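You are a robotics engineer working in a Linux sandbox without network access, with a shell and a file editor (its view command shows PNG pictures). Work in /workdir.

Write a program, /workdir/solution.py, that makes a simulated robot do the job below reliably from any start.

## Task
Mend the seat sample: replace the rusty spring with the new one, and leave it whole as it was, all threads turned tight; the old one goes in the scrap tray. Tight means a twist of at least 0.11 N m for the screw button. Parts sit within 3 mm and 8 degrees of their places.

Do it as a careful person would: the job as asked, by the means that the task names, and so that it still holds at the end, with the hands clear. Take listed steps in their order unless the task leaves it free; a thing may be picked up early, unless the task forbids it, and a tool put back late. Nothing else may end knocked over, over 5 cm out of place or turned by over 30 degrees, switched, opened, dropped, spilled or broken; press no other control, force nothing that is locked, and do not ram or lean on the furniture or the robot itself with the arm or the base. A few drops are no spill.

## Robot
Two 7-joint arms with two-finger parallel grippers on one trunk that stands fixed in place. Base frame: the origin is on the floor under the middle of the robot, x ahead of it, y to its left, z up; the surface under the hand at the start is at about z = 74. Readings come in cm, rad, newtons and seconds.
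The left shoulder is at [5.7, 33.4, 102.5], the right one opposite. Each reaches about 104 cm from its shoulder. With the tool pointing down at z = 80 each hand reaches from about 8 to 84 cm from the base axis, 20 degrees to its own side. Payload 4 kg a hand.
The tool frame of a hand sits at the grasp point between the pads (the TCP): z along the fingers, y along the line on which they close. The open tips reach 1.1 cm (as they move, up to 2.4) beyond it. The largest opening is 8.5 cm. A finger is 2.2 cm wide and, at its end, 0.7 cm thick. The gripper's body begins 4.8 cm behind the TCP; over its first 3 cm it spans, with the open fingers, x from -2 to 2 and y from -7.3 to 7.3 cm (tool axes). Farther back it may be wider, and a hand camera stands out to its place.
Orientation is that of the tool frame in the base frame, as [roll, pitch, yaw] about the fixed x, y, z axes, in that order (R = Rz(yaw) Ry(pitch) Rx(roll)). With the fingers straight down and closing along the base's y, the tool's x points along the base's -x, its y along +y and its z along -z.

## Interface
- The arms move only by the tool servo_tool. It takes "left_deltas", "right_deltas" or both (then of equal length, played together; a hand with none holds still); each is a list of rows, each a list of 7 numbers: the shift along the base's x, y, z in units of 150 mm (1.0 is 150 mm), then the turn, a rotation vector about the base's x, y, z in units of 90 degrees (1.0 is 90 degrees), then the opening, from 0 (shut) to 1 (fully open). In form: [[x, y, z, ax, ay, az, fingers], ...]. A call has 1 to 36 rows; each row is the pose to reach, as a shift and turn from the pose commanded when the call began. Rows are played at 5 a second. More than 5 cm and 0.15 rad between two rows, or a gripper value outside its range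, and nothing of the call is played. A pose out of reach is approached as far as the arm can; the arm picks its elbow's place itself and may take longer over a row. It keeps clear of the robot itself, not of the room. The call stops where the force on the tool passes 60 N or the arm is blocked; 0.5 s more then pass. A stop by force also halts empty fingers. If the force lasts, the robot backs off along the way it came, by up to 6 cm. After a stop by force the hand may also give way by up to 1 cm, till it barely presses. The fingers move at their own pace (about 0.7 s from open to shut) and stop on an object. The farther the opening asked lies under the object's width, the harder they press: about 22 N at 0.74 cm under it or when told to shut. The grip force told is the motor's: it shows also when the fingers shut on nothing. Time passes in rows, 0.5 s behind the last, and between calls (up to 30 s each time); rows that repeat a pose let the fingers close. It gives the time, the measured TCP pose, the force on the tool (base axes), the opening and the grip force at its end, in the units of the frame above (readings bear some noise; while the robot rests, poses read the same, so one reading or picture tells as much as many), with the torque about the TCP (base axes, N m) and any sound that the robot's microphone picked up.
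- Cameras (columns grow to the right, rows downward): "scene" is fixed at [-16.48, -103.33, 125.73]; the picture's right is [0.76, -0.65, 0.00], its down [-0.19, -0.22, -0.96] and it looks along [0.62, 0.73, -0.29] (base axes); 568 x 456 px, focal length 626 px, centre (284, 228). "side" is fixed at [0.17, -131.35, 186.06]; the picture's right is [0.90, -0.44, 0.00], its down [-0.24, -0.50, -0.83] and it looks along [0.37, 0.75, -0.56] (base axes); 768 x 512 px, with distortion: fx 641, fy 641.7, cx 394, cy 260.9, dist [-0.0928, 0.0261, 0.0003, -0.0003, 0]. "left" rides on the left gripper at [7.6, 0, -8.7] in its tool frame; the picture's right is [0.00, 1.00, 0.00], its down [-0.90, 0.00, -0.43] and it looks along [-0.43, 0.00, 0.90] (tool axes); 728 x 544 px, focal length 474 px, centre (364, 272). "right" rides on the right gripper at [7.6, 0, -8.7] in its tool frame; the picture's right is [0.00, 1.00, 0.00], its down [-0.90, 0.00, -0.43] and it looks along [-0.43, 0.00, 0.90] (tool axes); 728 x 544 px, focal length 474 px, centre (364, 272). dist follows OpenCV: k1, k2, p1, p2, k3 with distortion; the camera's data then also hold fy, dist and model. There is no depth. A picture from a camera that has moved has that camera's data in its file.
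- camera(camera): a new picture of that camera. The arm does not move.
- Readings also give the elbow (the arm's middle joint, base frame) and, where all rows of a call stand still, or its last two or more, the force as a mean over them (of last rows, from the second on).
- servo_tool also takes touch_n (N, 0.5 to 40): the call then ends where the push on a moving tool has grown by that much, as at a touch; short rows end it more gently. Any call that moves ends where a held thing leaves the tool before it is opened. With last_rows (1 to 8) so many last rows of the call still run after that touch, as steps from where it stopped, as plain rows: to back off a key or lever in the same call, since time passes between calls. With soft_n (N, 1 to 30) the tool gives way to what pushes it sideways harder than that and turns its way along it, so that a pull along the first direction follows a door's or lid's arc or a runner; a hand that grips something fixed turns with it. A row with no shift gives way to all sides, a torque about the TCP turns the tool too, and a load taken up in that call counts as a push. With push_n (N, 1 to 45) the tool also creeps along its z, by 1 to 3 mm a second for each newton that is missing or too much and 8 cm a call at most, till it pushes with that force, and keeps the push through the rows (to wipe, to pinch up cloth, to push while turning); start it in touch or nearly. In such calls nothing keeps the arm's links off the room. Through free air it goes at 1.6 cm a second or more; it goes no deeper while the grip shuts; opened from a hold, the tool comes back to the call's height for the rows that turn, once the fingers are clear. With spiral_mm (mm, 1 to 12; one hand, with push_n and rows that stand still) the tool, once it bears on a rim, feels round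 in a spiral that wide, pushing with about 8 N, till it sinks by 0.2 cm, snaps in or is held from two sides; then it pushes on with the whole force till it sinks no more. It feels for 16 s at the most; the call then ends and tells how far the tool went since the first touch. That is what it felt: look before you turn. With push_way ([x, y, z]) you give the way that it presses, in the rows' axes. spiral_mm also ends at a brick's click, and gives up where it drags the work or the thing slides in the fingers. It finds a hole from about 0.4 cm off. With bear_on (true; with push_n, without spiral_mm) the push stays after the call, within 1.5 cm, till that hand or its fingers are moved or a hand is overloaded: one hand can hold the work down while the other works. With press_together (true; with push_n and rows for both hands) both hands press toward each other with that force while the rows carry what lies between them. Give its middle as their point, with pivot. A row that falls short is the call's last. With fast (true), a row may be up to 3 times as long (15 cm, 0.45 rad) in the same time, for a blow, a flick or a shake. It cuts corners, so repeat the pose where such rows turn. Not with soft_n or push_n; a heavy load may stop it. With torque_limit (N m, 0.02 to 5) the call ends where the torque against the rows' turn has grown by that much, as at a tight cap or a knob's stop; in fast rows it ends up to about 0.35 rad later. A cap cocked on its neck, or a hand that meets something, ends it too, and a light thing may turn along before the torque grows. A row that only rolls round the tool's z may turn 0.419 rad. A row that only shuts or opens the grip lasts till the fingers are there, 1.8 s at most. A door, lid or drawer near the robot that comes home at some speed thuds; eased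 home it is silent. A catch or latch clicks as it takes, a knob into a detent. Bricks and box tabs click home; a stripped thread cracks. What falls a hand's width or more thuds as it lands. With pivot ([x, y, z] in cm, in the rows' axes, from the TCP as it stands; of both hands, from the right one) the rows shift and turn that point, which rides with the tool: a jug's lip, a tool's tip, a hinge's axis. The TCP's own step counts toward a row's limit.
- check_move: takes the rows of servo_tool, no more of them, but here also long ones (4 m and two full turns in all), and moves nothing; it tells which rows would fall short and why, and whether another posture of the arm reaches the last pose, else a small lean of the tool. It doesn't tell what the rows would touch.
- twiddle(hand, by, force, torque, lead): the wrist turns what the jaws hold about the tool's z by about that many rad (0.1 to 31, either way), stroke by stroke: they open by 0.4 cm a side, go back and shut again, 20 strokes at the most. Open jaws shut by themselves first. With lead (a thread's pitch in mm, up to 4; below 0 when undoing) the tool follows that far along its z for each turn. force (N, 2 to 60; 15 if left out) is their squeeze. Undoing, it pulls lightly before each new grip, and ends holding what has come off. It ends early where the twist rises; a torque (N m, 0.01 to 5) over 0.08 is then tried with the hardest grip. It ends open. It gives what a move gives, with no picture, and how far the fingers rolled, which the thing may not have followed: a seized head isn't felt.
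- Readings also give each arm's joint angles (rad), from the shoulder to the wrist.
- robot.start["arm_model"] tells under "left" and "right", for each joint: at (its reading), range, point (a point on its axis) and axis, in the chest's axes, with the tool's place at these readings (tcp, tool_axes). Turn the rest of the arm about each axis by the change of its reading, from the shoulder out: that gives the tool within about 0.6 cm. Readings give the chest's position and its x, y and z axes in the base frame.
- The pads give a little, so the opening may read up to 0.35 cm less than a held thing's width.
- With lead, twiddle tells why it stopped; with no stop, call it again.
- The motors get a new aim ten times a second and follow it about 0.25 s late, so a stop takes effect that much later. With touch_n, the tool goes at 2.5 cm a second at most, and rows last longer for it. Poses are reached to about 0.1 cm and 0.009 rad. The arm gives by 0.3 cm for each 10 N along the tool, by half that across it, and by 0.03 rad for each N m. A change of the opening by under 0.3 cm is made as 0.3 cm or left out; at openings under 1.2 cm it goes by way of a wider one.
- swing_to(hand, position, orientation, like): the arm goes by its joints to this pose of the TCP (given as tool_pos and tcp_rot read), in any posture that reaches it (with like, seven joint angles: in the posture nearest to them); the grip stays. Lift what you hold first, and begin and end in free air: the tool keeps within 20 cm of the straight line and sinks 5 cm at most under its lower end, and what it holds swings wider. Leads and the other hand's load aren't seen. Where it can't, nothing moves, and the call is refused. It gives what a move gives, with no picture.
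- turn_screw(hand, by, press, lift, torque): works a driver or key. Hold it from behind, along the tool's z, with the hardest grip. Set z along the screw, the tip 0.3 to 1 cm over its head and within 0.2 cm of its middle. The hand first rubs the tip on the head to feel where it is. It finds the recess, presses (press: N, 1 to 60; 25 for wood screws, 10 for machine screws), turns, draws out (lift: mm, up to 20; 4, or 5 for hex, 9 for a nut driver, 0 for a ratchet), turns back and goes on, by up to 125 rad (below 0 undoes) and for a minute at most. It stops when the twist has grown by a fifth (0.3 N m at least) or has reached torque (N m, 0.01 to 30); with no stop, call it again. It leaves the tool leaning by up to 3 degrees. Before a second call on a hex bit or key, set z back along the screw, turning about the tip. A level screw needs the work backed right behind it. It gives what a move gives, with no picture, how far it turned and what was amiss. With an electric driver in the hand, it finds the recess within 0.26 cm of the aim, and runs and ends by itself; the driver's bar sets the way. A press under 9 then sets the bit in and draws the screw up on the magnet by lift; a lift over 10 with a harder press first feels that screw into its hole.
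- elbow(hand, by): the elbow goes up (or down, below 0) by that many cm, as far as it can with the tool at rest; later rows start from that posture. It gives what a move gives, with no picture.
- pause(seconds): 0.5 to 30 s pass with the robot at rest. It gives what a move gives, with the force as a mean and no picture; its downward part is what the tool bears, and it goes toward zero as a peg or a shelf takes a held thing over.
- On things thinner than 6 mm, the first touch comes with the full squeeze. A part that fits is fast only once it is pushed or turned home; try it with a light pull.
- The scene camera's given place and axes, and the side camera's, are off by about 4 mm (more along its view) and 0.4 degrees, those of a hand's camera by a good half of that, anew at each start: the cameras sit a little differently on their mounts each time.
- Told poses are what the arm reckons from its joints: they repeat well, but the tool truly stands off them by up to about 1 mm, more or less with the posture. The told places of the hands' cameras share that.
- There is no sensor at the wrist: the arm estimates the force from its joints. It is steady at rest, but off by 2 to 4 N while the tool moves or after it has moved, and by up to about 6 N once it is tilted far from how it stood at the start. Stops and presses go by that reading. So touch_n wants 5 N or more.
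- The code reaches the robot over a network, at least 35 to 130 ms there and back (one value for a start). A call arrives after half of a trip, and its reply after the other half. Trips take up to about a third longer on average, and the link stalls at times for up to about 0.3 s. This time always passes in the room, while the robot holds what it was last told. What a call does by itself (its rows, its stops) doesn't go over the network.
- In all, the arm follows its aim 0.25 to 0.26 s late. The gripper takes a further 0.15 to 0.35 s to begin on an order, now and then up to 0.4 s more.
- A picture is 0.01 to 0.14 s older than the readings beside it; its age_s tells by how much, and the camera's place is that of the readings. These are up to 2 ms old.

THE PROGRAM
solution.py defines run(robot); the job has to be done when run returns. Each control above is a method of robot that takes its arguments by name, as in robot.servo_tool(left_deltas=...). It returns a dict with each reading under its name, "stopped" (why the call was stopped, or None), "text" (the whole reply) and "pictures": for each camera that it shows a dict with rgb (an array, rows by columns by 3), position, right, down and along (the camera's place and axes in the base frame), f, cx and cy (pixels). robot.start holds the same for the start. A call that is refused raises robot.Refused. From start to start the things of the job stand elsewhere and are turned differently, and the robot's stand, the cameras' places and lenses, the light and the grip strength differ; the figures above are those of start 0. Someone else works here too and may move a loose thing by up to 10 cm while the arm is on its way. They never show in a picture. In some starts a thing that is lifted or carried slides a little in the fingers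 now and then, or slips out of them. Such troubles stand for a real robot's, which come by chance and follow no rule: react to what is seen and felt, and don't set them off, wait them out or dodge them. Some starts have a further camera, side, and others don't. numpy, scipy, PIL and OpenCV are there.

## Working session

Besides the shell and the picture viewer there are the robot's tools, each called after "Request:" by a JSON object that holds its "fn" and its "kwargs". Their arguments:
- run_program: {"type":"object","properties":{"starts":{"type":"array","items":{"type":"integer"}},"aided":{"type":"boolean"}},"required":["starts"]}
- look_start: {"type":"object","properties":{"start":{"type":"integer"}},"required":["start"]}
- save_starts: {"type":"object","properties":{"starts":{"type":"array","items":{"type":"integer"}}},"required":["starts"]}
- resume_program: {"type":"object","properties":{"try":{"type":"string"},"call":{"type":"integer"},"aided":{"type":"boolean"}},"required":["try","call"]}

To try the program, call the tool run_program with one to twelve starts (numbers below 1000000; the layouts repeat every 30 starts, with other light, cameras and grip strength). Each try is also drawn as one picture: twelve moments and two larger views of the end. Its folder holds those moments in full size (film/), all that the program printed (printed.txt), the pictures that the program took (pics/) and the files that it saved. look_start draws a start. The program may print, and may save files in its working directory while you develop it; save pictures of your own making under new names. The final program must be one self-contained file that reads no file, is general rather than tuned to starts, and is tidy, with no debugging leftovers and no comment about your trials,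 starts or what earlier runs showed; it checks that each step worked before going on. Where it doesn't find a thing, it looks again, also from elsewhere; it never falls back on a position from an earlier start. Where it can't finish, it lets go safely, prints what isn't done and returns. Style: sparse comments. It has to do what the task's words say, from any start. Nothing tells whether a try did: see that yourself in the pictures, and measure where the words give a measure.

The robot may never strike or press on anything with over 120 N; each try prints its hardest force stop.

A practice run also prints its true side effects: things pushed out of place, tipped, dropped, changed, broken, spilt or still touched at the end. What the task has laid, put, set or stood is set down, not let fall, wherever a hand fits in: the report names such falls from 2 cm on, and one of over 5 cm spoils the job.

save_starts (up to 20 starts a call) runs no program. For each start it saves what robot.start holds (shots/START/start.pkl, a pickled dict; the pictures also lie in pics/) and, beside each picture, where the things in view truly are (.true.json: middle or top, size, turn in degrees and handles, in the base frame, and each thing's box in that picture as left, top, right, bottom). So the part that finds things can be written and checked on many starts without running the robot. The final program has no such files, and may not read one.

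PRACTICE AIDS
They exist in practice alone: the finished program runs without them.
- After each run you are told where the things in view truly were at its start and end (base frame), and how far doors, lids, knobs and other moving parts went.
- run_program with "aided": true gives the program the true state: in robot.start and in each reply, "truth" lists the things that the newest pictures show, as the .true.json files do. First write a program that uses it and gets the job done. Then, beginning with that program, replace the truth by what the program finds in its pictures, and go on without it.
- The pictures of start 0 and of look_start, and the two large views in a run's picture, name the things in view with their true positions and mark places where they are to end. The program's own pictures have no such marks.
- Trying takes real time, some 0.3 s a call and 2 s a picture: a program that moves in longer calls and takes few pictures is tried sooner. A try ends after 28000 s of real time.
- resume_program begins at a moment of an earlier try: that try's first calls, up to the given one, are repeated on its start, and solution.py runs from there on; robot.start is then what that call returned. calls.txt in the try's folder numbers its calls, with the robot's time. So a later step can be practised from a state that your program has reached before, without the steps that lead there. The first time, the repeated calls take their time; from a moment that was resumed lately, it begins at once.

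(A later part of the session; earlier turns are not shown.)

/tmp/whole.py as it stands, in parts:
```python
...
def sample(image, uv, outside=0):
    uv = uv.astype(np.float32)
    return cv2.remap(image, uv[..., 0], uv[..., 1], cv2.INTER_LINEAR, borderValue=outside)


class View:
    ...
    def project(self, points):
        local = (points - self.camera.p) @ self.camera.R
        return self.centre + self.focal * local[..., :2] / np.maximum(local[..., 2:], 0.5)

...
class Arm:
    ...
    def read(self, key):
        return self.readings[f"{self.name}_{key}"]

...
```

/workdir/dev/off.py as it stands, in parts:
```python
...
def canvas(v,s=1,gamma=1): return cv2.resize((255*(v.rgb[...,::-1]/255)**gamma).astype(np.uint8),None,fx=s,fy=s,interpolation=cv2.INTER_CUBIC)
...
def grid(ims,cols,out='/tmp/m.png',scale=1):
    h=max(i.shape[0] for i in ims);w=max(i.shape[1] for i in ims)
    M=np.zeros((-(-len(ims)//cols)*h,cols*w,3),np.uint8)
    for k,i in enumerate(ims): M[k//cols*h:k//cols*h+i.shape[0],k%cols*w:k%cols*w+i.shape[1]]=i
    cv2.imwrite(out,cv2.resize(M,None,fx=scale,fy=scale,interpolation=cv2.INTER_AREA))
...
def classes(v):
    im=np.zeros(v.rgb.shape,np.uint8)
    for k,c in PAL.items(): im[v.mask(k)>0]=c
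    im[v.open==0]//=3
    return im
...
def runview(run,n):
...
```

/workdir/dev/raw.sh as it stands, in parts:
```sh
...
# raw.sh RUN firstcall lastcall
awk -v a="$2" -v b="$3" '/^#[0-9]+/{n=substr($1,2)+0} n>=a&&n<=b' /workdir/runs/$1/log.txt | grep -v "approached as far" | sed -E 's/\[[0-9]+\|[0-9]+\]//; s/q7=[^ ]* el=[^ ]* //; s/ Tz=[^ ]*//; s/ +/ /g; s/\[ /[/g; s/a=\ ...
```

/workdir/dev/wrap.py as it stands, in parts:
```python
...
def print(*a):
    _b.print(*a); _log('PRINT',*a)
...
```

```bash
cd /workdir; cat src/a_geom.py src/b_see.py; cat dev/off.py; W=170 V=zzzz bash dev/ev.sh 037_start154 "DROP felt" 1 14
```

```text
"""Mends the seat sample: buttons off, pads off, springs swapped, pads on, buttons tight.

Lengths are in cm and angles in rad. A part's own frame has its origin in the middle of
its foot, z up and, for long parts, x along its length.
"""
import itertools
from dataclasses import dataclass

import cv2
import numpy as np
from scipy.spatial.transform import Rotation

UP = np.array([0.0, 0.0, 1.0])
HAND_LENGTH = 31.0


def turn(vector):
    return Rotation.from_rotvec(vector).as_matrix()


def turn_vector(matrix):
    return Rotation.from_matrix(matrix).as_rotvec()


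def wrap(angle):
    return (angle + np.pi) % (2 * np.pi) - np.pi


def ramp(count):
    return np.arange(1, count + 1) / count


class Pose:
    def __init__(self, p=(0, 0, 0), R=np.eye(3)):
        self.p = np.array(p, float)
        self.R = np.array(R, float)

    def __call__(self, points):
        return np.asarray(points, float) @ self.R.T + self.p

    def __mul__(self, other):
        return Pose(self(other.p), self.R @ other.R)

    def __add__(self, shift):
        return Pose(self.p + shift, self.R)

    def inverse(self):
        return Pose(-self.p @ self.R, self.R.T)

    @property
    def heading(self):
        return np.arctan2(self.R[1, 0], self.R[0, 0])

    @property
    def tilt(self):
        return np.arccos(min(1.0, abs(self.R[2, 2])))


def upright(p, heading=0.0):
    return Pose(p, turn(heading * UP))


def pitched(angle):
    return Pose(R=turn((0, angle, 0)))


def rolled(angle):
    return Pose(R=turn((angle, 0, 0)))


def leaning(pivot, vector):
    return Pose(pivot, turn(vector)) * Pose(np.negative(pivot))


def pointing_down(p, heading):
    """Tool pose with the fingers straight down and the camera toward the heading."""
    return Pose(p, turn(heading * UP) @ np.diag([1.0, -1.0, -1.0]))


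def erect(tool):
    """The tool pose without any large lean."""
    return tool if tool.tilt < 0.25 else pointing_down(tool.p, tool.heading)


def finger_reach(opening):
    """How far the finger tips stand beyond the TCP."""
    return np.sqrt(5.7 ** 2 - (opening / 2 - 0.55) ** 2) - 3.24


def hand_points(opening):
    """Points on the outside of the hand and wrist, in the tool frame."""
    tip, inner = finger_reach(opening), opening / 2
    half = np.concatenate([
        box((-1.1, 1.1), (inner, inner + 0.75), (tip,)),
        box((-0.7, 0.7), (inner + 1.6,), (tip - 1.2,)),
        box((-2, 2), (inner + 1.0, inner + 2.8), (tip - 3.5,)),
        box((-2, 2), (0, 2.5, 5, 7.3), (-4.8,)),
        box((-4.2, 4.2), (0, 2.5), (-7.5,)),
        box((-10.3, -8, -5.5, 5.5, 8, 10.3), (0, 2.3), (-6.8,)),
        box((-8, -4, 4, 8), (4.8,), (-13.5,)),
    ])
    return np.concatenate([half, half * (1, -1, 1), lathe([(-21, 5.5), (-HAND_LENGTH, 8)], 8)])


def shortfall(points, floor):
    """How far the points must be lifted to keep off the floor."""
    return max(0.0, floor + 0.08 - points[:, 2].min())


def box(xs, ys, zs):
    return np.array([(x, y, z) for x in xs for y in ys for z in zs], float)


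def rounded_box(length, width, height, radius):
    corners = box((-1, 1), (-1, 1), (-1, 1))
    ways = box(*[(0, 0.5, 1)] * 3)[1:]
    ways /= np.linalg.norm(ways, axis=1, keepdims=True)
    core = np.array([length, width, height]) / 2 - radius
    return (corners[:, None] * (core + radius * ways)).reshape(-1, 3) + height / 2 * UP


def lathe(profile, count=36):
    angles = np.arange(count) * 2 * np.pi / count
    return np.array([(r * np.cos(a), r * np.sin(a), z) for z, r in profile for a in angles])


# Colours as ranges of log(red/green), log(blue/green) and brightness, all relative to the table.
COLOURS = {
    "wood": ((-0.12, 0.10), (-0.24, 0.20), (-0.75, 9)),
    "yellow": ((-0.17, 0.14), (-3, -0.33), (-1.4, 9)),
    "pink": ((0.0, 0.32), (0.24, 0.55), (-0.95, 9)),
    "blue": ((-1.2, -0.32), (0.45, 1.1), (-1.3, 9)),
    "green": ((-0.8, -0.28), (-0.25, 0.22), (-1.3, 9)),
    "grey": ((-0.27, -0.06), (0.20, 0.52), (-1.25, 9)),
    "rust": ((0.16, 0.75), (-0.8, 0.05), (-1.9, 9)),
    "red": ((0.36, 2.0), (-0.08, 0.7), (-2.0, 9)),
}


def log_colour(rgb):
    level = np.log(cv2.GaussianBlur(rgb.astype(np.float32), (0, 0), 0.8) + 2)
    return np.dstack([level[..., 0] - level[..., 1], level[..., 2] - level[..., 1], level[..., 1]])


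def table_colour(rgb):
    """The commonest warm colour in the picture."""
    colours = log_colour(rgb)[::3, ::3].reshape(-1, 3)
    middle = np.array([0.2, -0.38, 5.1])
    for spread in (1.0, 0.6, 0.6):
        near = (np.abs(colours - middle) < spread * np.array([0.2, 0.22, 0.9])).all(1)
        if near.any():
            middle = np.median(colours[near], axis=0)
    return middle


def sample(image, uv, outside=0):
    uv = uv.astype(np.float32)
    return cv2.remap(image, uv[..., 0], uv[..., 1], cv2.INTER_LINEAR, borderValue=outside)


class View:
    """A hand camera's picture; mount is the camera's pose in the tool frame."""

    def __init__(self, picture, tool, opening, mount, table):
        self.camera = tool * mount
        self.tool = tool
        self.focal = picture["f"]
        self.centre = np.array([picture["cx"], picture["cy"]]) - 0.5
        self.rgb = cv2.GaussianBlur(picture["rgb"].astype(np.float32), (0, 0), 0.7)
        self.colour = log_colour(picture["rgb"]) - table
        self.masks = {}
        self.glare = (self.rgb.max(2) > 244).astype(np.float32)
        self.open = np.zeros(self.rgb.shape[:2], np.float32)
        self.open[3:-3, 3:-3] = 1
        inner, tip = opening / 2 - 0.03, finger_reach(opening)
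        for side in (1, -1):
            for solid in (box((-1.2, 1.25), (inner, inner + 1.0), (tip + 0.1, tip - 3.9)),
                          box((-0.9, 0.9), (inner + 0.5, inner + 1.8), (tip - 0.6, tip - 4.5)),
                          box((-1.0, 1.6), (inner + 0.3, 8.0), (tip - 3.2, -6.0))):
                self.hide(tool(solid * (1, side, 1)))

    def hide(self, points):
        cv2.fillConvexPoly(self.open, cv2.convexHull(self.project(points).astype(np.int32)), 0)

    def project(self, points):
        local = (points - self.camera.p) @ self.camera.R
        return self.centre + self.focal * local[..., :2] / np.maximum(local[..., 2:], 0.5)

    def mask(self, name):
        if name not in self.masks:
            low, high = np.array(COLOURS[name]).T
            self.masks[name] = ((self.colour > low) & (self.colour < high)).all(2).astype(np.float32)
        return self.masks[name]

    def nearest_edges(self, uv, normals, reach, inside):
        """Signed distance along each normal to the likeliest edge, and that edge's strength.

        inside names the colour behind the edge, or is "dark" for the darker side, or None.
        """
        steps = np.arange(-reach - 4, reach + 4.1, 0.5)
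        lines = uv[:, None] + normals[:, None] * steps[:, None]
        along = normals[:, None, ::-1] * (1, -1)
        profile = np.sqrt(sum(sample(self.rgb, lines + k * along) for k in (-1, 0, 1)) / 3)
        change = profile[:, 10:-6] - profile[:, 6:-10]
        strength = np.maximum(change.sum(2), 0) / 1.7 if inside == "dark" else np.linalg.norm(change, axis=2)
        steps = steps[8:-8]
        score = np.minimum(strength, 1.5 + 0.2 * strength) * np.exp(-0.5 * (steps / reach) ** 2)
        gate = np.ones_like(score)
        if inside in COLOURS:
            match = sample(self.mask(inside), lines)
            maybe = np.maximum(match, 0.5 * sample(self.glare, lines))
            gate = (maybe[:, :-16] + maybe[:, 3:-13]) / 2 * (1 - 0.35 * (match[:, 16:] + match[:, 13:-3]))
        peak = np.zeros(score.shape, bool)
        peak[:, 1:-1] = (strength[:, 1:-1] >= strength[:, :-2]) & (strength[:, 1:-1] > strength[:, 2:])
        rows, best = np.arange(len(uv)), np.argmax(score * gate * peak, axis=1)
        left, top, right = (strength[rows, np.clip(best + k, 0, len(steps) - 1)] for k in (-1, 0, 1))
        between = 0.25 * (right - left) / np.maximum(2 * top - left - right, 1e-6)
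        return steps[best] + np.clip(between, -0.25, 0.25), top * (gate * peak)[rows, best]


@dataclass
class Edges:
    """Points on a model's edges, with the next point along each so that the inside lies to its right."""
    points: np.ndarray
    ahead: np.ndarray
    inside: str

    def in_picture(self, view, pose):
        uv = view.project(pose(self.points))
        normals = (view.project(pose(self.ahead)) - uv)[:, ::-1] * (1, -1)
        return uv, normals / (np.linalg.norm(normals, axis=1, keepdims=True) + 1e-9)


def trace(view, pose, corners, spacing, inside):
    """Edge points at even steps in the picture along the line through the corners."""
    steps = np.diff(view.project(pose(corners)), axis=0)
    run = np.r_[0, np.cumsum(np.linalg.norm(steps, axis=1))]
    count = int(np.clip(run[-1] / spacing, 4, 600))
    at = (np.arange(count) + 0.5) * run[-1] / count
    points, ahead = (np.array([np.interp(at + k, run, c) for c in corners.T]).T for k in (0, 0.3))
    return Edges(points, ahead, inside)


def silhouette(view, pose, solid, inside, spacing=4.0):
    uv = view.project(pose(solid)).astype(np.float32)
    loop = cv2.convexHull(uv, returnPoints=False)[:, 0]
    return trace(view, pose, solid[np.r_[loop, loop[0]]], spacing, inside)


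@dataclass
class Fit:
    """match is the share of the edges in view that were found; sure also needs them to fix every direction."""
    pose: Pose
    match: float = 0.0
    sure: float = 0.0
    seen: float = 0.0


def fit(views, start, model, spread, reaches, pivot=(0, 0, 0), width=1.0, masked=True):
    """Moves a model until its edges lie on those in the pictures.

    model(view, pose) lists its Edges. spread is how far off the start may be: shifts along
    the model's axes, turns about them, and a change of width, the model's scale along y.
    """
    def moved(state, scaled=True):
        x = state * spread
        pose = start * Pose(x[:3] + pivot, turn(x[3:6])) * Pose(np.negative(pivot))
        return pose * Pose(R=np.diag([1, width + x[6], 1])) if scaled else pose

    def misses(state):
        pose = moved(state)
        return np.concatenate([((view.project(pose(points)) - uv) * normals).sum(1)
                               for view, points, uv, normals, _ in found])

    state = np.zeros(7)
    for reach in reaches:
        found, total, pose = [], 0, moved(state)
        for view in views:
            for edges in model(view, pose):
                uv, normals = edges.in_picture(view, pose)
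                keep = np.minimum(*(sample(view.open, (uv + k * normals)[None])[0] for k in (-2, 2))) > 0.99
                keep |= not masked
                total += len(uv)
                if keep.any():
                    uv, normals = uv[keep], normals[keep]
                    offset, strength = view.nearest_edges(uv, normals, reach, edges.inside)
                    found.append((view, edges.points[keep], uv + normals * offset[:, None], normals, strength))
        if not found:
            return Fit(start)
        clear = np.clip(np.concatenate([item[4] for item in found]) / 0.25 - 0.5, 0, 1)
        for scale in np.array([0.5, 0.3, 0.2, 0.15]) * reach + 0.2:
            miss = misses(state)
            slopes = np.array([misses(state + step) - miss for step in np.eye(7) * 1e-3]).T / 1e-3
            trust = clear / (1 + (miss / scale) ** 2) ** 2 / (2 * scale) ** 2
            state -= np.linalg.solve(slopes.T * trust @ slopes + np.eye(7), slopes.T @ (trust * miss) + state)
    good = clear * (np.abs(misses(state)) < 0.65 * reaches[-1])
    ways = np.concatenate([normals @ view.camera.R[:2, :2].T for view, _, _, normals, _ in found])
    ways /= np.linalg.norm(ways, axis=1, keepdims=True) + 1e-9
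    worst = np.linalg.eigvals(np.linalg.solve(ways.T @ ways + np.eye(2), ways.T * good @ ways)).real.min()
    return Fit(moved(state, scaled=False), good.mean(), np.sqrt(good.mean() * max(worst, 0)),
               len(good) / total)
import pickle,json,glob,sys,os
src=''.join(open(f).read() for f in sorted(glob.glob('/workdir/src/[a-y]_*.py')))
open('/tmp/whole.py','w').write(src)
exec(compile(src,'/tmp/whole.py','exec'))
np.set_printoptions(precision=3,suppress=True,linewidth=200)
_View=View
def View(p,tool,w,mount,wood):
    if np.linalg.norm(mount.p)<2: mount=mount*tool.inverse()*Pose(p['position'],np.transpose([p[k] for k in('right','down','along')]))
    return _View(p,tool,w,mount,wood)
def toolof(r,h): return Pose(r[h+'_tool_pos'],Rotation.from_euler('xyz',r[h+'_tcp_rot']).as_matrix())
def startview(s,h,mount=Pose()):
    st=pickle.load(open(f'/workdir/shots/{s}/start.pkl','rb')); p=st['pictures'][h]
    return View(p,toolof(st,h),st[h+'_gripper_width'],mount,table_colour(p['rgb']))
def starttruth(s):
    T=[]
    for c in('left','right','scene','side'):
        f=f'/workdir/shots/{s}/pics/000_{c}.true.json'
        if os.path.exists(f):
            for t in json.load(open(f))['things']:
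                if not any(u['name']==t['name'] and u['centre']==t['centre'] for u in T): T.append(t)
    return T
def oldview(path,s,mount=Pose(),h='left'):
    p=pickle.load(open('/workdir/runs/'+path+'.pkl','rb')); st=pickle.load(open(f'/workdir/shots/{s}/start.pkl','rb'))
    v=View(p,toolof(p['read'],h),p['read'][h+'_gripper_width'],mount,table_colour(st['pictures'][h]['rgb'])); v.truth=p['truth']; v.read=p['read']
    return v
def canvas(v,s=1,gamma=1): return cv2.resize((255*(v.rgb[...,::-1]/255)**gamma).astype(np.uint8),None,fx=s,fy=s,interpolation=cv2.INTER_CUBIC)
def dots(im,uv,s=1,c=(0,0,255),r=1):
    for u in uv:
        if abs(u).max()<3000: cv2.circle(im,tuple(np.round(((u+.5)*s-.5)*16).astype(int)),int(r*16),c,-1,cv2.LINE_AA,4)
def overlay(v,pose,model,s=1,im=None,c=(0,0,255),gamma=1,nar=0):
    im=canvas(v,s,gamma) if im is None else im
    pose=pose*Pose(R=np.diag([1,1-nar,1]))
    for e in model(v,pose): dots(im,v.project(pose(e.points)),s,c)
    return im
def grid(ims,cols,out='/tmp/m.png',scale=1):
    h=max(i.shape[0] for i in ims);w=max(i.shape[1] for i in ims)
    M=np.zeros((-(-len(ims)//cols)*h,cols*w,3),np.uint8)
    for k,i in enumerate(ims): M[k//cols*h:k//cols*h+i.shape[0],k%cols*w:k%cols*w+i.shape[1]]=i
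    cv2.imwrite(out,cv2.resize(M,None,fx=scale,fy=scale,interpolation=cv2.INTER_AREA))
def around(im,v,X,r,s):
    u=((v.project(np.array(X,float))+.5)*s).astype(int)+600; im=cv2.copyMakeBorder(im,600,600,600,600,0)
    u=np.clip(u,r,[im.shape[1]-r,im.shape[0]-r])
    return im[u[1]-r:u[1]+r,u[0]-r:u[0]+r]
PAL={'wood':(120,180,220),'yellow':(0,255,255),'pink':(200,120,255),'blue':(255,100,0),'green':(0,200,0),'grey':(200,200,200),'rust':(0,80,200),'red':(0,0,255)}
def classes(v):
    im=np.zeros(v.rgb.shape,np.uint8)
    for k,c in PAL.items(): im[v.mask(k)>0]=c
    im[v.open==0]//=3
    return im
_M={}
def mount_of(s,h='left'):
    if (s,h) not in _M: _M[s,h]=find_mount(startview(s,h))
    return _M[s,h]
def runview(run,n):
    d=pickle.load(open(f'/workdir/runs/{run}/v{n}.pkl','rb')); p=dict(d['cam'])
    ns=sorted(int(os.path.basename(f)[1:-4]) for f in glob.glob(f'/workdir/runs/{run}/v*.pkl'))
    fs=[f for f in sorted(glob.glob(f'/workdir/runs/{run}/pics/*.png')) if not os.path.basename(f).startswith('000')]
    fs.sort(key=lambda f:int(os.path.basename(f).split('_')[0])); f=[fs[-len(ns):][ns.index(n)]]
    p['rgb']=cv2.imread(f[0])[...,::-1].copy()
    M=Pose(*d['mount']) if d['mount'] else Pose()
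    if d['mount'] and np.linalg.norm(M.p)<2:
        for k in ns:
            e=pickle.load(open(f'/workdir/runs/{run}/v{k}.pkl','rb'))
            if e['hand']==d['hand']: M=M*Pose(*e['tool']).inverse()*Pose(e['cam']['position'],np.transpose([e['cam'][k] for k in('right','down','along')])); break
    v=View(p,Pose(*d['tool']),d['width'],M,d['wood'] if d['wood'] is not None else table_colour(p['rgb'])); v.truth=d['truth']; v.hold=d['hold']; v.width=d['width']
    return v
class _Rb: Refused=KeyboardInterrupt
def newjob(s=0):
    r=_Rb(); r.start=pickle.load(open(f'/workdir/shots/{s}/start.pkl','rb')); return Job(r)

import re
def logged(run,pat):
    """(picture number, step, line) of log lines that match"""
    n=st=None
    for l in open(f'/workdir/runs/{run}/log.txt'):
        m=re.match(r'#(\d+) pic',l)
        if m: n=int(m[1])
        if l.startswith('==== step'): st=int(l.split()[2])
        if re.search(pat,l): yield n,st,l
def vec(l,k=0): return np.array(re.findall(r'\[(.*?)\]',l)[k].split(),float)
def posed(l): return upright(vec(l),np.radians(float(re.search(r'h=(\S+)',l)[1])))
def loadjob(run,k):
    st=pickle.load(open(f'/workdir/runs/{run}/state{k}.pkl','rb')); job=newjob(0)
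    def dec(e):
        if e[0]=='Pose': return Pose(e[1],e[2])
        if e[0]=='Part': return [p for p in job.parts if p.name==e[1]][0]
        if e[0]=='list': return [dec(x) for x in e[1]]
        return e[1]
    for k,v in st['job'].items(): setattr(job,k,dec(v))
    job.table.__dict__.update(st['table'])
    for p in job.parts:
        for k,v in st['parts'][p.name].items(): setattr(p,k,dec(v))
    return job
#435 l n=5 d=[0.01 0. 15.89] o=4.7 -> [46.96 8.83 99.44] h=1.58 F=[0.1, 0.8, -1.0] w=4.89 gf=5.5 
#436 l n=4 d=[13.48 -0.35 -0. ] o=5.9 -> [60.53 8.54 99.35] h=1.57 F=[-2.8, -0.6, 0.4] w=5.95 gf=0.0 
 H felt [0.38 -9.3 22.67] tilt 61 CHANGED
PRINT DROP felt [60.53 8.54 99.35]
#437 l n=3 d=[0. 0. 0.] o=4.7 -> [60.52 8.54 99.34] h=1.57 F=[-2.8, -0.6, 0.4] w=4.76 gf=0.1 
PRINT Trying to put back the felt: the felt is not in the hand
#438 l n=3 d=[-0.01 6. 7.59] o=4.7 -> [60.46 14.55 107.04] h=1.58 F=[-1.7, 1.5, -0.2] w=4.76 gf=0.1 
#439 l n=1 d=[0. 0. 0.] o=8.5 -> [60.45 14.5 106.97] h=1.58 F=[-0.7, 1.1, -0.1] w=8.53 gf=0.1 
#440 pic left
 T felt (51.2, 9.0, 76.7) -92.0 61 74.0
 T firm (46.6, 9.0, 78.3) -92.0 0 77.4
 sighting felt n=1 None
#441 l n=3 d=[-3.99 7.95 -0.03] o=8.5 -> [56.45 22.47 106.99] h=1.57 F=[-1.9, -0.4, 1.4] w=8.53 gf=0.0 
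#442 pic left
 sighting felt n=1 (array([61.6, 0.5, 74.4]), 5, 91)
#443 l n=6 d=[-15.51 10.05 3.52] o=8.5 -> [40.96 32.49 110.5 ] h=1.57 F=[0.0, 0.2, 0.3] w=8.53 gf=0.1 
#444 r n=22 d=[15.62 28.04 -2.35] a=[-0. -0. -2.71] o=4.6 -> [53.74 -19.4 108.1 ] h=-0.21 F=[0.0, -0.9, 0.7] w=4.6 gf=0.1 
#445 r n=11 d=[7.81 13.99 -1.17] a=[-0. -0. -1.35] o=4.6 -> [61.52 -5.47 106.86] h=-1.57 F=[-0.4, -0.4, 1.7] w=4.6 gf=0.1 
#446 r n=1 d=[0. 0. 0.] o=8.5 -> [61.53 -5.48 106.87] h=-1.57 F=[-0.2, -0.2, 1.8] w=8.53 gf=0.1 
#447 pic right
#448 r n=14 d=[-23.4 -42.05 3.57] o=8.5 -> [38.24 -47.45 110.48] h=-1.57 F=[0.6, 1.1, 0.7] w=8.53 gf=0.0 
#449 l n=11 d=[17.72 -24.51 -3. ] a=[0. 0. -1.33] o=8.5 -> [58.72 7.96 107.43] h=0.24 F=[-1.6, -0.4, 0.8] w=8.53 gf=0.1 
#450 l n=2 d=[3.21 -4.44 -0.53] a=[-0. -0. -0.24] o=8.5 -> [61.92 3.53 107. ] h=0.00 F=[-1.6, -0.1, 0.1] w=8.53 gf=0.1 
```

```bash
cd /workdir; grep -h -A1 "STOP" runs/03[0-7]_start*/log.txt | grep "~ stopped" | sed -E 's/row [0-9]+/row N/; s/[0-9.]+ N/X N/g; s/[0-9.]+ cm/X cm/g' | cut -c1-130 | sort | uniq -c | sort -rn | head; for f in runs/03[0-7]_start*/log.txt runs/02[0-9]_start*/log.txt; do n=$(grep "STOP" $f | grep -v "touch_n\|torque_limit\|twiddle" | wc -l); [ $n -gt 0 ] && echo $f $n; done
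```

```text
    311      ~ stopped in row N (left hand): the held thing left the tool; the commanded pose is now the measured one
    167      ~ stopped in row N (left hand): the force on the tool changed by as much as was asked; the commanded pose now lies on the row
     47      ~ stopped in row N (left hand): the torque grew by the amount asked; the commanded pose is now the measured one
     19      ~ stopped in row N (right hand): the torque grew by the amount asked; the commanded pose is now the measured one
     16      ~ stopped in row N (left hand): the arm was blocked; the commanded pose is now the measured one
     15      ~ stopped in row N (left hand): the force on the tool passed its limit at X N (the readings are from after the stop); the com
      9      ~ stopped in row N (left hand): the arm was blocked (hand on something outside); the commanded pose is now the measured one
runs/030_start121/log.txt 2
runs/030_start122/log.txt 14
runs/030_start126/log.txt 2
runs/030_start128/log.txt 7
runs/030_start129/log.txt 2
runs/030_start130/log.txt 1
runs/030_start132/log.txt 3
runs/032_start122/log.txt 57
runs/032_start124/log.txt 5
runs/032_start130/log.txt 30
runs/032_start137/log.txt 6
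runs/032_start138/log.txt 5
runs/032_start139/log.txt 5
runs/032_start140/log.txt 2
runs/033_start122/log.txt 7
runs/033_start124/log.txt 1
runs/033_start137/log.txt 1
runs/033_start139/log.txt 4
runs/033_start140/log.txt 17
runs/033_start28/log.txt 1
runs/034_start122/log.txt 21
runs/034_start129/log.txt 3
runs/034_start139/log.txt 1
runs/034_start140/log.txt 1
runs/034_start144/log.txt 3
runs/035_start122/log.txt 26
runs/035_start129/log.txt 6
runs/035_start130/log.txt 7
runs/035_start131/log.txt 2
runs/035_start137/log.txt 2
runs/035_start139/log.txt 2
runs/037_start128/log.txt 6
runs/037_start131/log.txt 16
runs/037_start138/log.txt 3
runs/037_start145/log.txt 1
runs/037_start148/log.txt 7
runs/037_start150/log.txt 1
runs/037_start154/log.txt 7
runs/037_start155/log.txt 4
runs/020_start13/log.txt 5
runs/021_start35/log.txt 9
runs/021_start37/log.txt 1
runs/021_start38/log.txt 1
runs/021_start41/log.txt 1
runs/021_start42/log.txt 1
runs/021_start45/log.txt 2
runs/021_start46/log.txt 1
runs/022_start60/log.txt 11
runs/022_start73/log.txt 3
runs/024_start101/log.txt 2
runs/026_start31/log.txt 2
runs/028_start101/log.txt 1
runs/028_start118/log.txt 1
runs/028_start13/log.txt 4
runs/028_start2/log.txt 4
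runs/028_start28/log.txt 1
runs/028_start6/log.txt 6
runs/028_start8/log.txt 4
runs/029_start19/log.txt 1
runs/029_start26/log.txt 5
runs/029_start3/log.txt 8
```

```bash
cd /workdir; for f in runs/03[2-7]_start*/log.txt; do grep -B1 -E "~ stopped.*(blocked|passed its limit)" $f | grep "^#" | sed -E "s/\[[0-9]+\|[0-9]+\]//; s/q7=[^ ]* //; s/ +/ /g; s/ F=.*//" | awk -v f=$(basename $(dirname $f)) '{print f, $0}' | head -4; done | cut -c1-150; echo; for f in runs/037_start*/log.txt; do echo $f $(grep -c "held thing left" $f); done
```

```text
033_start140 #1386 l n=2 d=[0. 0. 5.55] a=[ 0.23 -0.02 0. ] o=4.7 -> [60.14 9.78 95.4 ] h=1.60 el=22
033_start140 #1387 l n=3 d=[ 0.17 -0.23 8.07] a=[ 0.11 -0.09 -0.01] o=4.7 -> [60. 9.71 95.51] h=1.58 el=18
033_start140 #1388 l n=3 d=[0. 0. 7.96] a=[ 0. -0. -0.] o=4.7 -> [60. 9.79 95.7 ] h=1.58 el=17
033_start140 #1389 l n=3 d=[ 0. -0.08 7.77] a=[-0.06 -0.11 -0.02] o=4.7 -> [59.85 9.82 95.68] h=1.58 el=17
037_start131 #141 l n=2 d=[-0.99 1.95 0.67] a=[-0.05 -0.04 0.07] o=8.5 -> [ 53.77 47.21 107.57] h=1.55 el=32
037_start131 #156 l n=3 d=[-0.24 10.37 0.76] a=[-0.06 0.04 -0.01] o=8.5 -> [ 51.66 48.15 106.69] h=1.59 el=32
037_start131 #157 l n=3 d=[-0.23 10.13 0.25] a=[-0.09 0.06 -0.02] o=8.5 -> [ 51.73 48.24 106.47] h=1.58 el=32
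037_start131 #160 l n=4 d=[-0.43 10.75 0.27] a=[-0.03 0.03 -0. ] o=8.5 -> [ 51.85 47.65 106.72] h=1.57 el=32
037_start148 #519 l n=23 d=[ 0.5 21.48 1.77] a=[ 0. -0. 2.78] o=8.5 -> [ 62.62 53.06 106.4 ] h=0.94 el=37
037_start148 #520 l n=6 d=[-4.52 11.7 0.62] a=[-0.01 0.06 0.63] o=8.5 -> [ 64.8 51.94 107.09] h=1.17 el=38
037_start154 #522 l n=23 d=[-0.79 23.41 1.78] a=[ 0. -0. 2.78] o=8.5 -> [ 61.37 44.46 106.23] h=0.82 el=25
037_start154 #523 l n=7 d=[-4.77 12.48 0.71] a=[-0.07 0.04 0.75] o=8.5 -> [ 63.74 43.06 106.59] h=1.08 el=25
037_start154 #594 l n=23 d=[-1.12 22.46 1.77] a=[ 0. -0. 2.78] o=8.5 -> [ 60.65 43.37 106.55] h=0.88 el=30
037_start154 #595 l n=6 d=[-4.41 12.51 0.39] a=[-0.01 0.03 0.69] o=8.5 -> [ 62.61 41.95 107.09] h=1.13 el=30

runs/037_start128/log.txt 6
runs/037_start131/log.txt 0
runs/037_start138/log.txt 4
runs/037_start145/log.txt 3
runs/037_start146/log.txt 0
runs/037_start147/log.txt 2
runs/037_start148/log.txt 5
runs/037_start150/log.txt 1
runs/037_start153/log.txt 0
runs/037_start154/log.txt 1
runs/037_start155/log.txt 4
runs/037_start156/log.txt 1
```

```bash
cd /workdir; cat > /tmp/v.py <<'E'
exec(open('/workdir/dev/off.py').read())
run='037_start154'
ims=[canvas(runview(run,n)) for n in (440,442)]
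ns=sorted(int(os.path.basename(f)[1:-4]) for f in glob.glob(f'/workdir/runs/{run}/v*.pkl'))
ns=[n for n in ns if n>442][:8]; print(ns)
ims+=[canvas(runview(run,n)) for n in ns[2:6]]
grid(ims,3,scale=.62)
E
python3 /tmp/v.py
```

```text
[447, 451, 453, 457, 462, 466, 469, 472]
```

View /tmp/m.png

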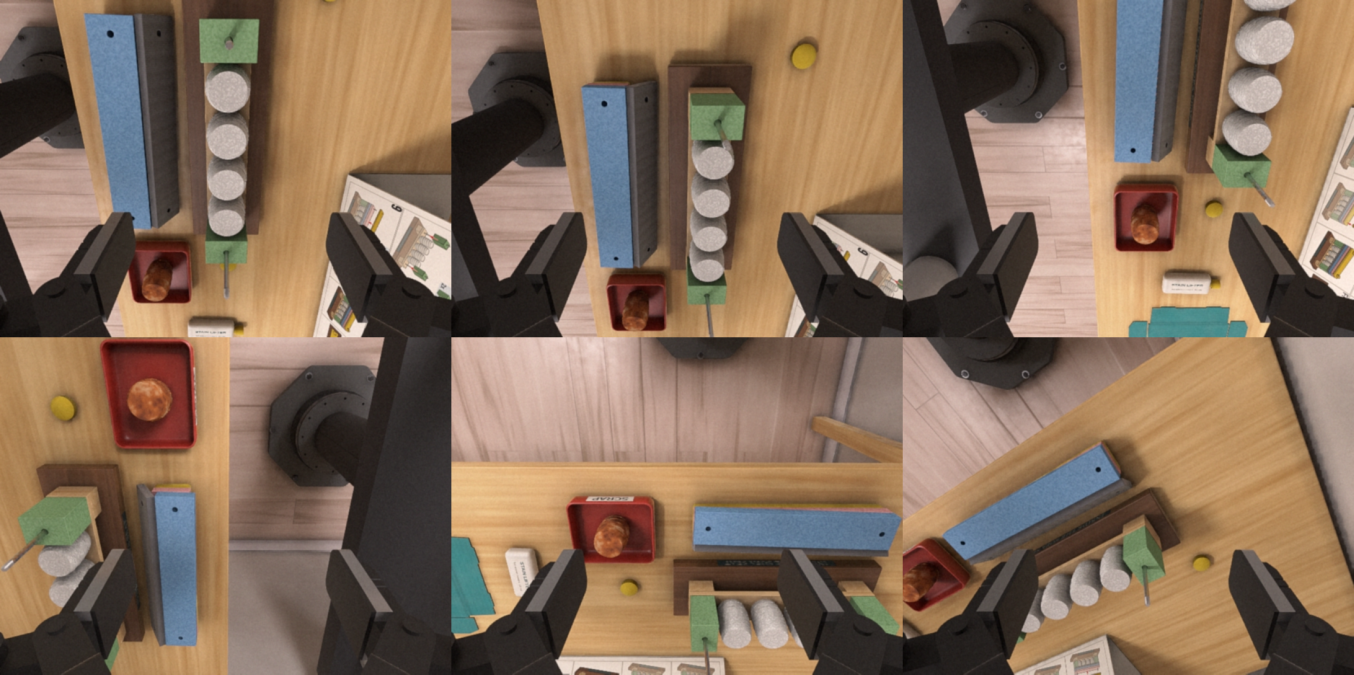

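```bash
cd /workdir; cat > /tmp/v.py <<'E'
exec(open('/workdir/dev/off.py').read())
run='037_start154'
vs=[runview(run,n) for n in (440,442,453,457,469)]
grid([classes(v) for v in vs],3,scale=.55)
v=vs[0]
for name,P in dict(face=[(51.9,y,76.2) for y in (-2,3,9,15,20)],face2=[(52.6,y,75.0) for y in (-2,3,9,15,20)],edge=[(49.9,y,79.0) for y in (-2,3,9,15,20)]).items():
    uv=v.project(np.array(P)); print(name, sample(v.colour,uv[None])[0].round(2).tolist())
v=vs[4]
print('wall',v.colour[60:300:40,690].round(2).tolist())
print('fingers',[v.colour[y,x].round(2).tolist() for x,y in ((170,380),(120,450),(560,380),(620,470))])
v=vs[0]
print('base',[v.colour[y,x].round(2).tolist() for x,y in ((50,120),(100,200),(30,250),(600,295),(310,100),(60,300))])
E
python3 /tmp/v.py
```

```text
face [[-0.15000000596046448, 0.3100000023841858, -0.8500000238418579], [-0.11999999731779099, 0.3100000023841858, -0.9100000262260437], [-0.12999999523162842, 0.33000001311302185, -0.9200000166893005], [-0.14000000059604645, 0.33000001311302185, -0.9399999976158142], [-0.15000000596046448, 0.30000001192092896, -0.8600000143051147]]
face2 [[-0.10999999940395355, 0.25999999046325684, -0.9599999785423279], [-0.11999999731779099, 0.30000001192092896, -1.0499999523162842], [-0.12999999523162842, 0.33000001311302185, -1.190000057220459], [-0.10000000149011612, 0.2800000011920929, -1.1699999570846558], [-0.12999999523162842, 0.30000001192092896, -1.0199999809265137]]
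edge [[-0.18000000715255737, 0.38999998569488525, -0.2800000011920929], [-0.1899999976158142, 0.38999998569488525, -0.33000001311302185], [-0.1899999976158142, 0.38999998569488525, -0.4300000071525574], [-0.18000000715255737, 0.4099999964237213, -0.5400000214576721], [-0.20000000298023224, 0.4300000071525574, -0.6700000166893005]]
wall [[-0.09000000357627869, 0.3100000023841858, 0.14000000059604645], [-0.05999999865889549, 0.3100000023841858, 0.07999999821186066], [-0.07000000029802322, 0.3100000023841858, 0.14000000059604645], [-0.14000000059604645, 0.3799999952316284, 0.28999999165534973], [-0.11999999731779099, 0.3199999928474426, -0.05999999865889549], [-0.11999999731779099, 0.30000001192092896, -0.2800000011920929]]
fingers [[-0.14000000059604645, 0.33000001311302185, -0.2800000011920929], [-0.10999999940395355, 0.27000001072883606, -1.2400000095367432], [-0.10000000149011612, 0.30000001192092896, -1.090000033378601], [-0.15000000596046448, 0.3499999940395355, -1.0199999809265137]]
base [[-0.1599999964237213, 0.3199999928474426, -1.1200000047683716], [-0.12999999523162842, 0.33000001311302185, -0.9300000071525574], [-0.05999999865889549, 0.30000001192092896, 0.11999999731779099], [-0.12999999523162842, 0.28999999165534973, -0.5299999713897705], [0.029999999329447746, 0.1899999976158142, -0.6600000262260437], [-0.07000000029802322, 0.3100000023841858, 0.2199999988079071]]
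```

View /tmp/m.png

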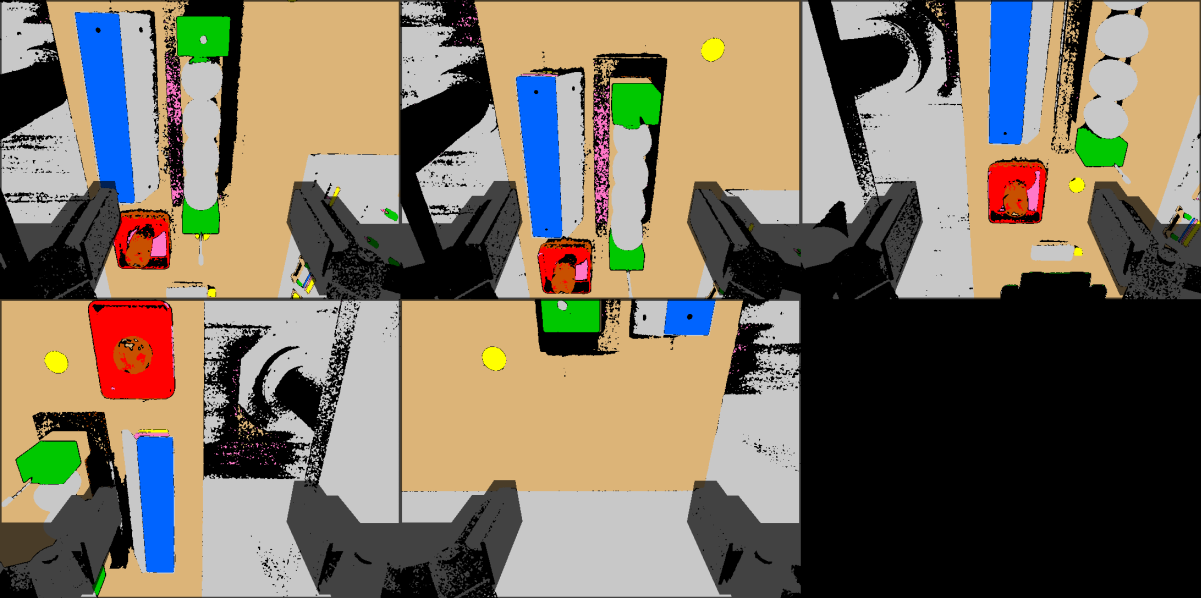

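```bash
cd /workdir; cat dev/drops.py; cat dev/x5.py
```

```text
exec(open('/workdir/dev/off.py').read())
DROPS=[]
for run in sorted(os.path.basename(r) for r in glob.glob('/workdir/runs/022*')):
    cur=None
    for l in open(f'/workdir/runs/{run}/log.txt'):
        if l.startswith('DROP'): cur=dict(run=run,name=l[5:l.index('[')].strip(),p=vec(l),pics=[]); DROPS.append(cur)
        elif l.startswith('ENDDROP'): cur=None
        elif cur and re.match(r'#(\d+) pic',l): cur['pics'].append(int(re.match(r'#(\d+) pic',l)[1]))
for d in DROPS:
    key={'right button':'screw button','left button':'screw button','new spring':'spring'}.get(d['name'],d['name']); ts=[]
    for n in d['pics']:
        for t in pickle.load(open(f"/workdir/runs/{d['run']}/v{n}.pkl",'rb'))['truth']:
            if t['name']==key and not any(u['centre']==t['centre'] for u in ts): ts.append(t)
    d['truth']=ts
pickle.dump(DROPS,open('/tmp/drops.pkl','wb'))
print(DROPS[0]['truth'][0])
for k,d in enumerate(DROPS):
    ts=sorted(d['truth'],key=lambda t:np.linalg.norm(t['centre'][:2]-d['p'][:2]))
    if 'button' in d['name']: ts=[t for t in ts if abs(t['centre'][2]-93.4)>.3]
    if d['name']=='new spring': ts=ts[:2]
    print(k,d['run'][9:],d['name'],d['p'].round(0),[(*t['centre'],t['yaw'],t['tilt']) for t in ts[:2]])

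# own drops at random moments of a carry
import random as _r
_play=Arm.play; _ARM=[None]; _COUNT={}
CHANCE=globals().get('CHANCE',{'Pad':.3,'Button':.35,'Spring':.6,'RustySpring':.4})
def _pl(self,steps,**o):
    if _ARM[0] is None or not self.load or o: return _play(self,steps,**o)
    if len(steps)<=_ARM[0]:
        _ARM[0]-=len(steps); return _play(self,steps,**o)
    k=_ARM[0]; _ARM[0]=None; steps=steps[:k+3]; part=self.load
    wide=min(8.5,self.width+1.0)
    rows=[[*map(float,np.r_[np.divide(s,15),np.divide(v,np.pi/2)]),(self.opening if i<k else wide)/8.5] for i,(s,v) in enumerate(steps)]
    if isinstance(part,Round) and self.pose.p[2]>90 and _r.random()<.6:
        a=_r.choice([-1,1])*_r.uniform(.5,.9); ax=self.pose.R[:,1]
        rows=[[0,0,0,*map(float,ax*a*t/(np.pi/2)),self.opening/8.5] for t in ramp(8)]; rows+=[rows[-1][:6]+[wide/8.5]]*3
        rows+=[[0,0,0,*map(float,ax*a*(1-t)/(np.pi/2)),wide/8.5] for t in ramp(8)]
    self.call('servo_tool',**{self.name+'_deltas':rows}); self.aim=self.pose
    _log('PRINT DROP',part.name,self.pose.p); _play(self,[(np.zeros(3),np.zeros(3))]*3)
    return False
Arm.play=_pl
_lift=Job.lift
def _lf(self,arm):
    part=arm.load; _lift(self,arm); _ARM[0]=None
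    if sum(_COUNT.values())<4 and _COUNT.get(part.name,0)<1 and _r.random()<CHANCE[type(part).__name__]:
        _COUNT[part.name]=1; _ARM[0]=_r.randrange(9 if isinstance(part,Pad) else 14)
Job.lift=_lf
_settle=Job.settle
def _st(self,*a): _ARM[0]=None; _settle(self,*a)
Job.settle=_st
def EXPERIMENT(job):
    _r.seed(round(job.left.readings['left_tool_pos'][0]*100)+SEED); job.work()
SEED=0
```

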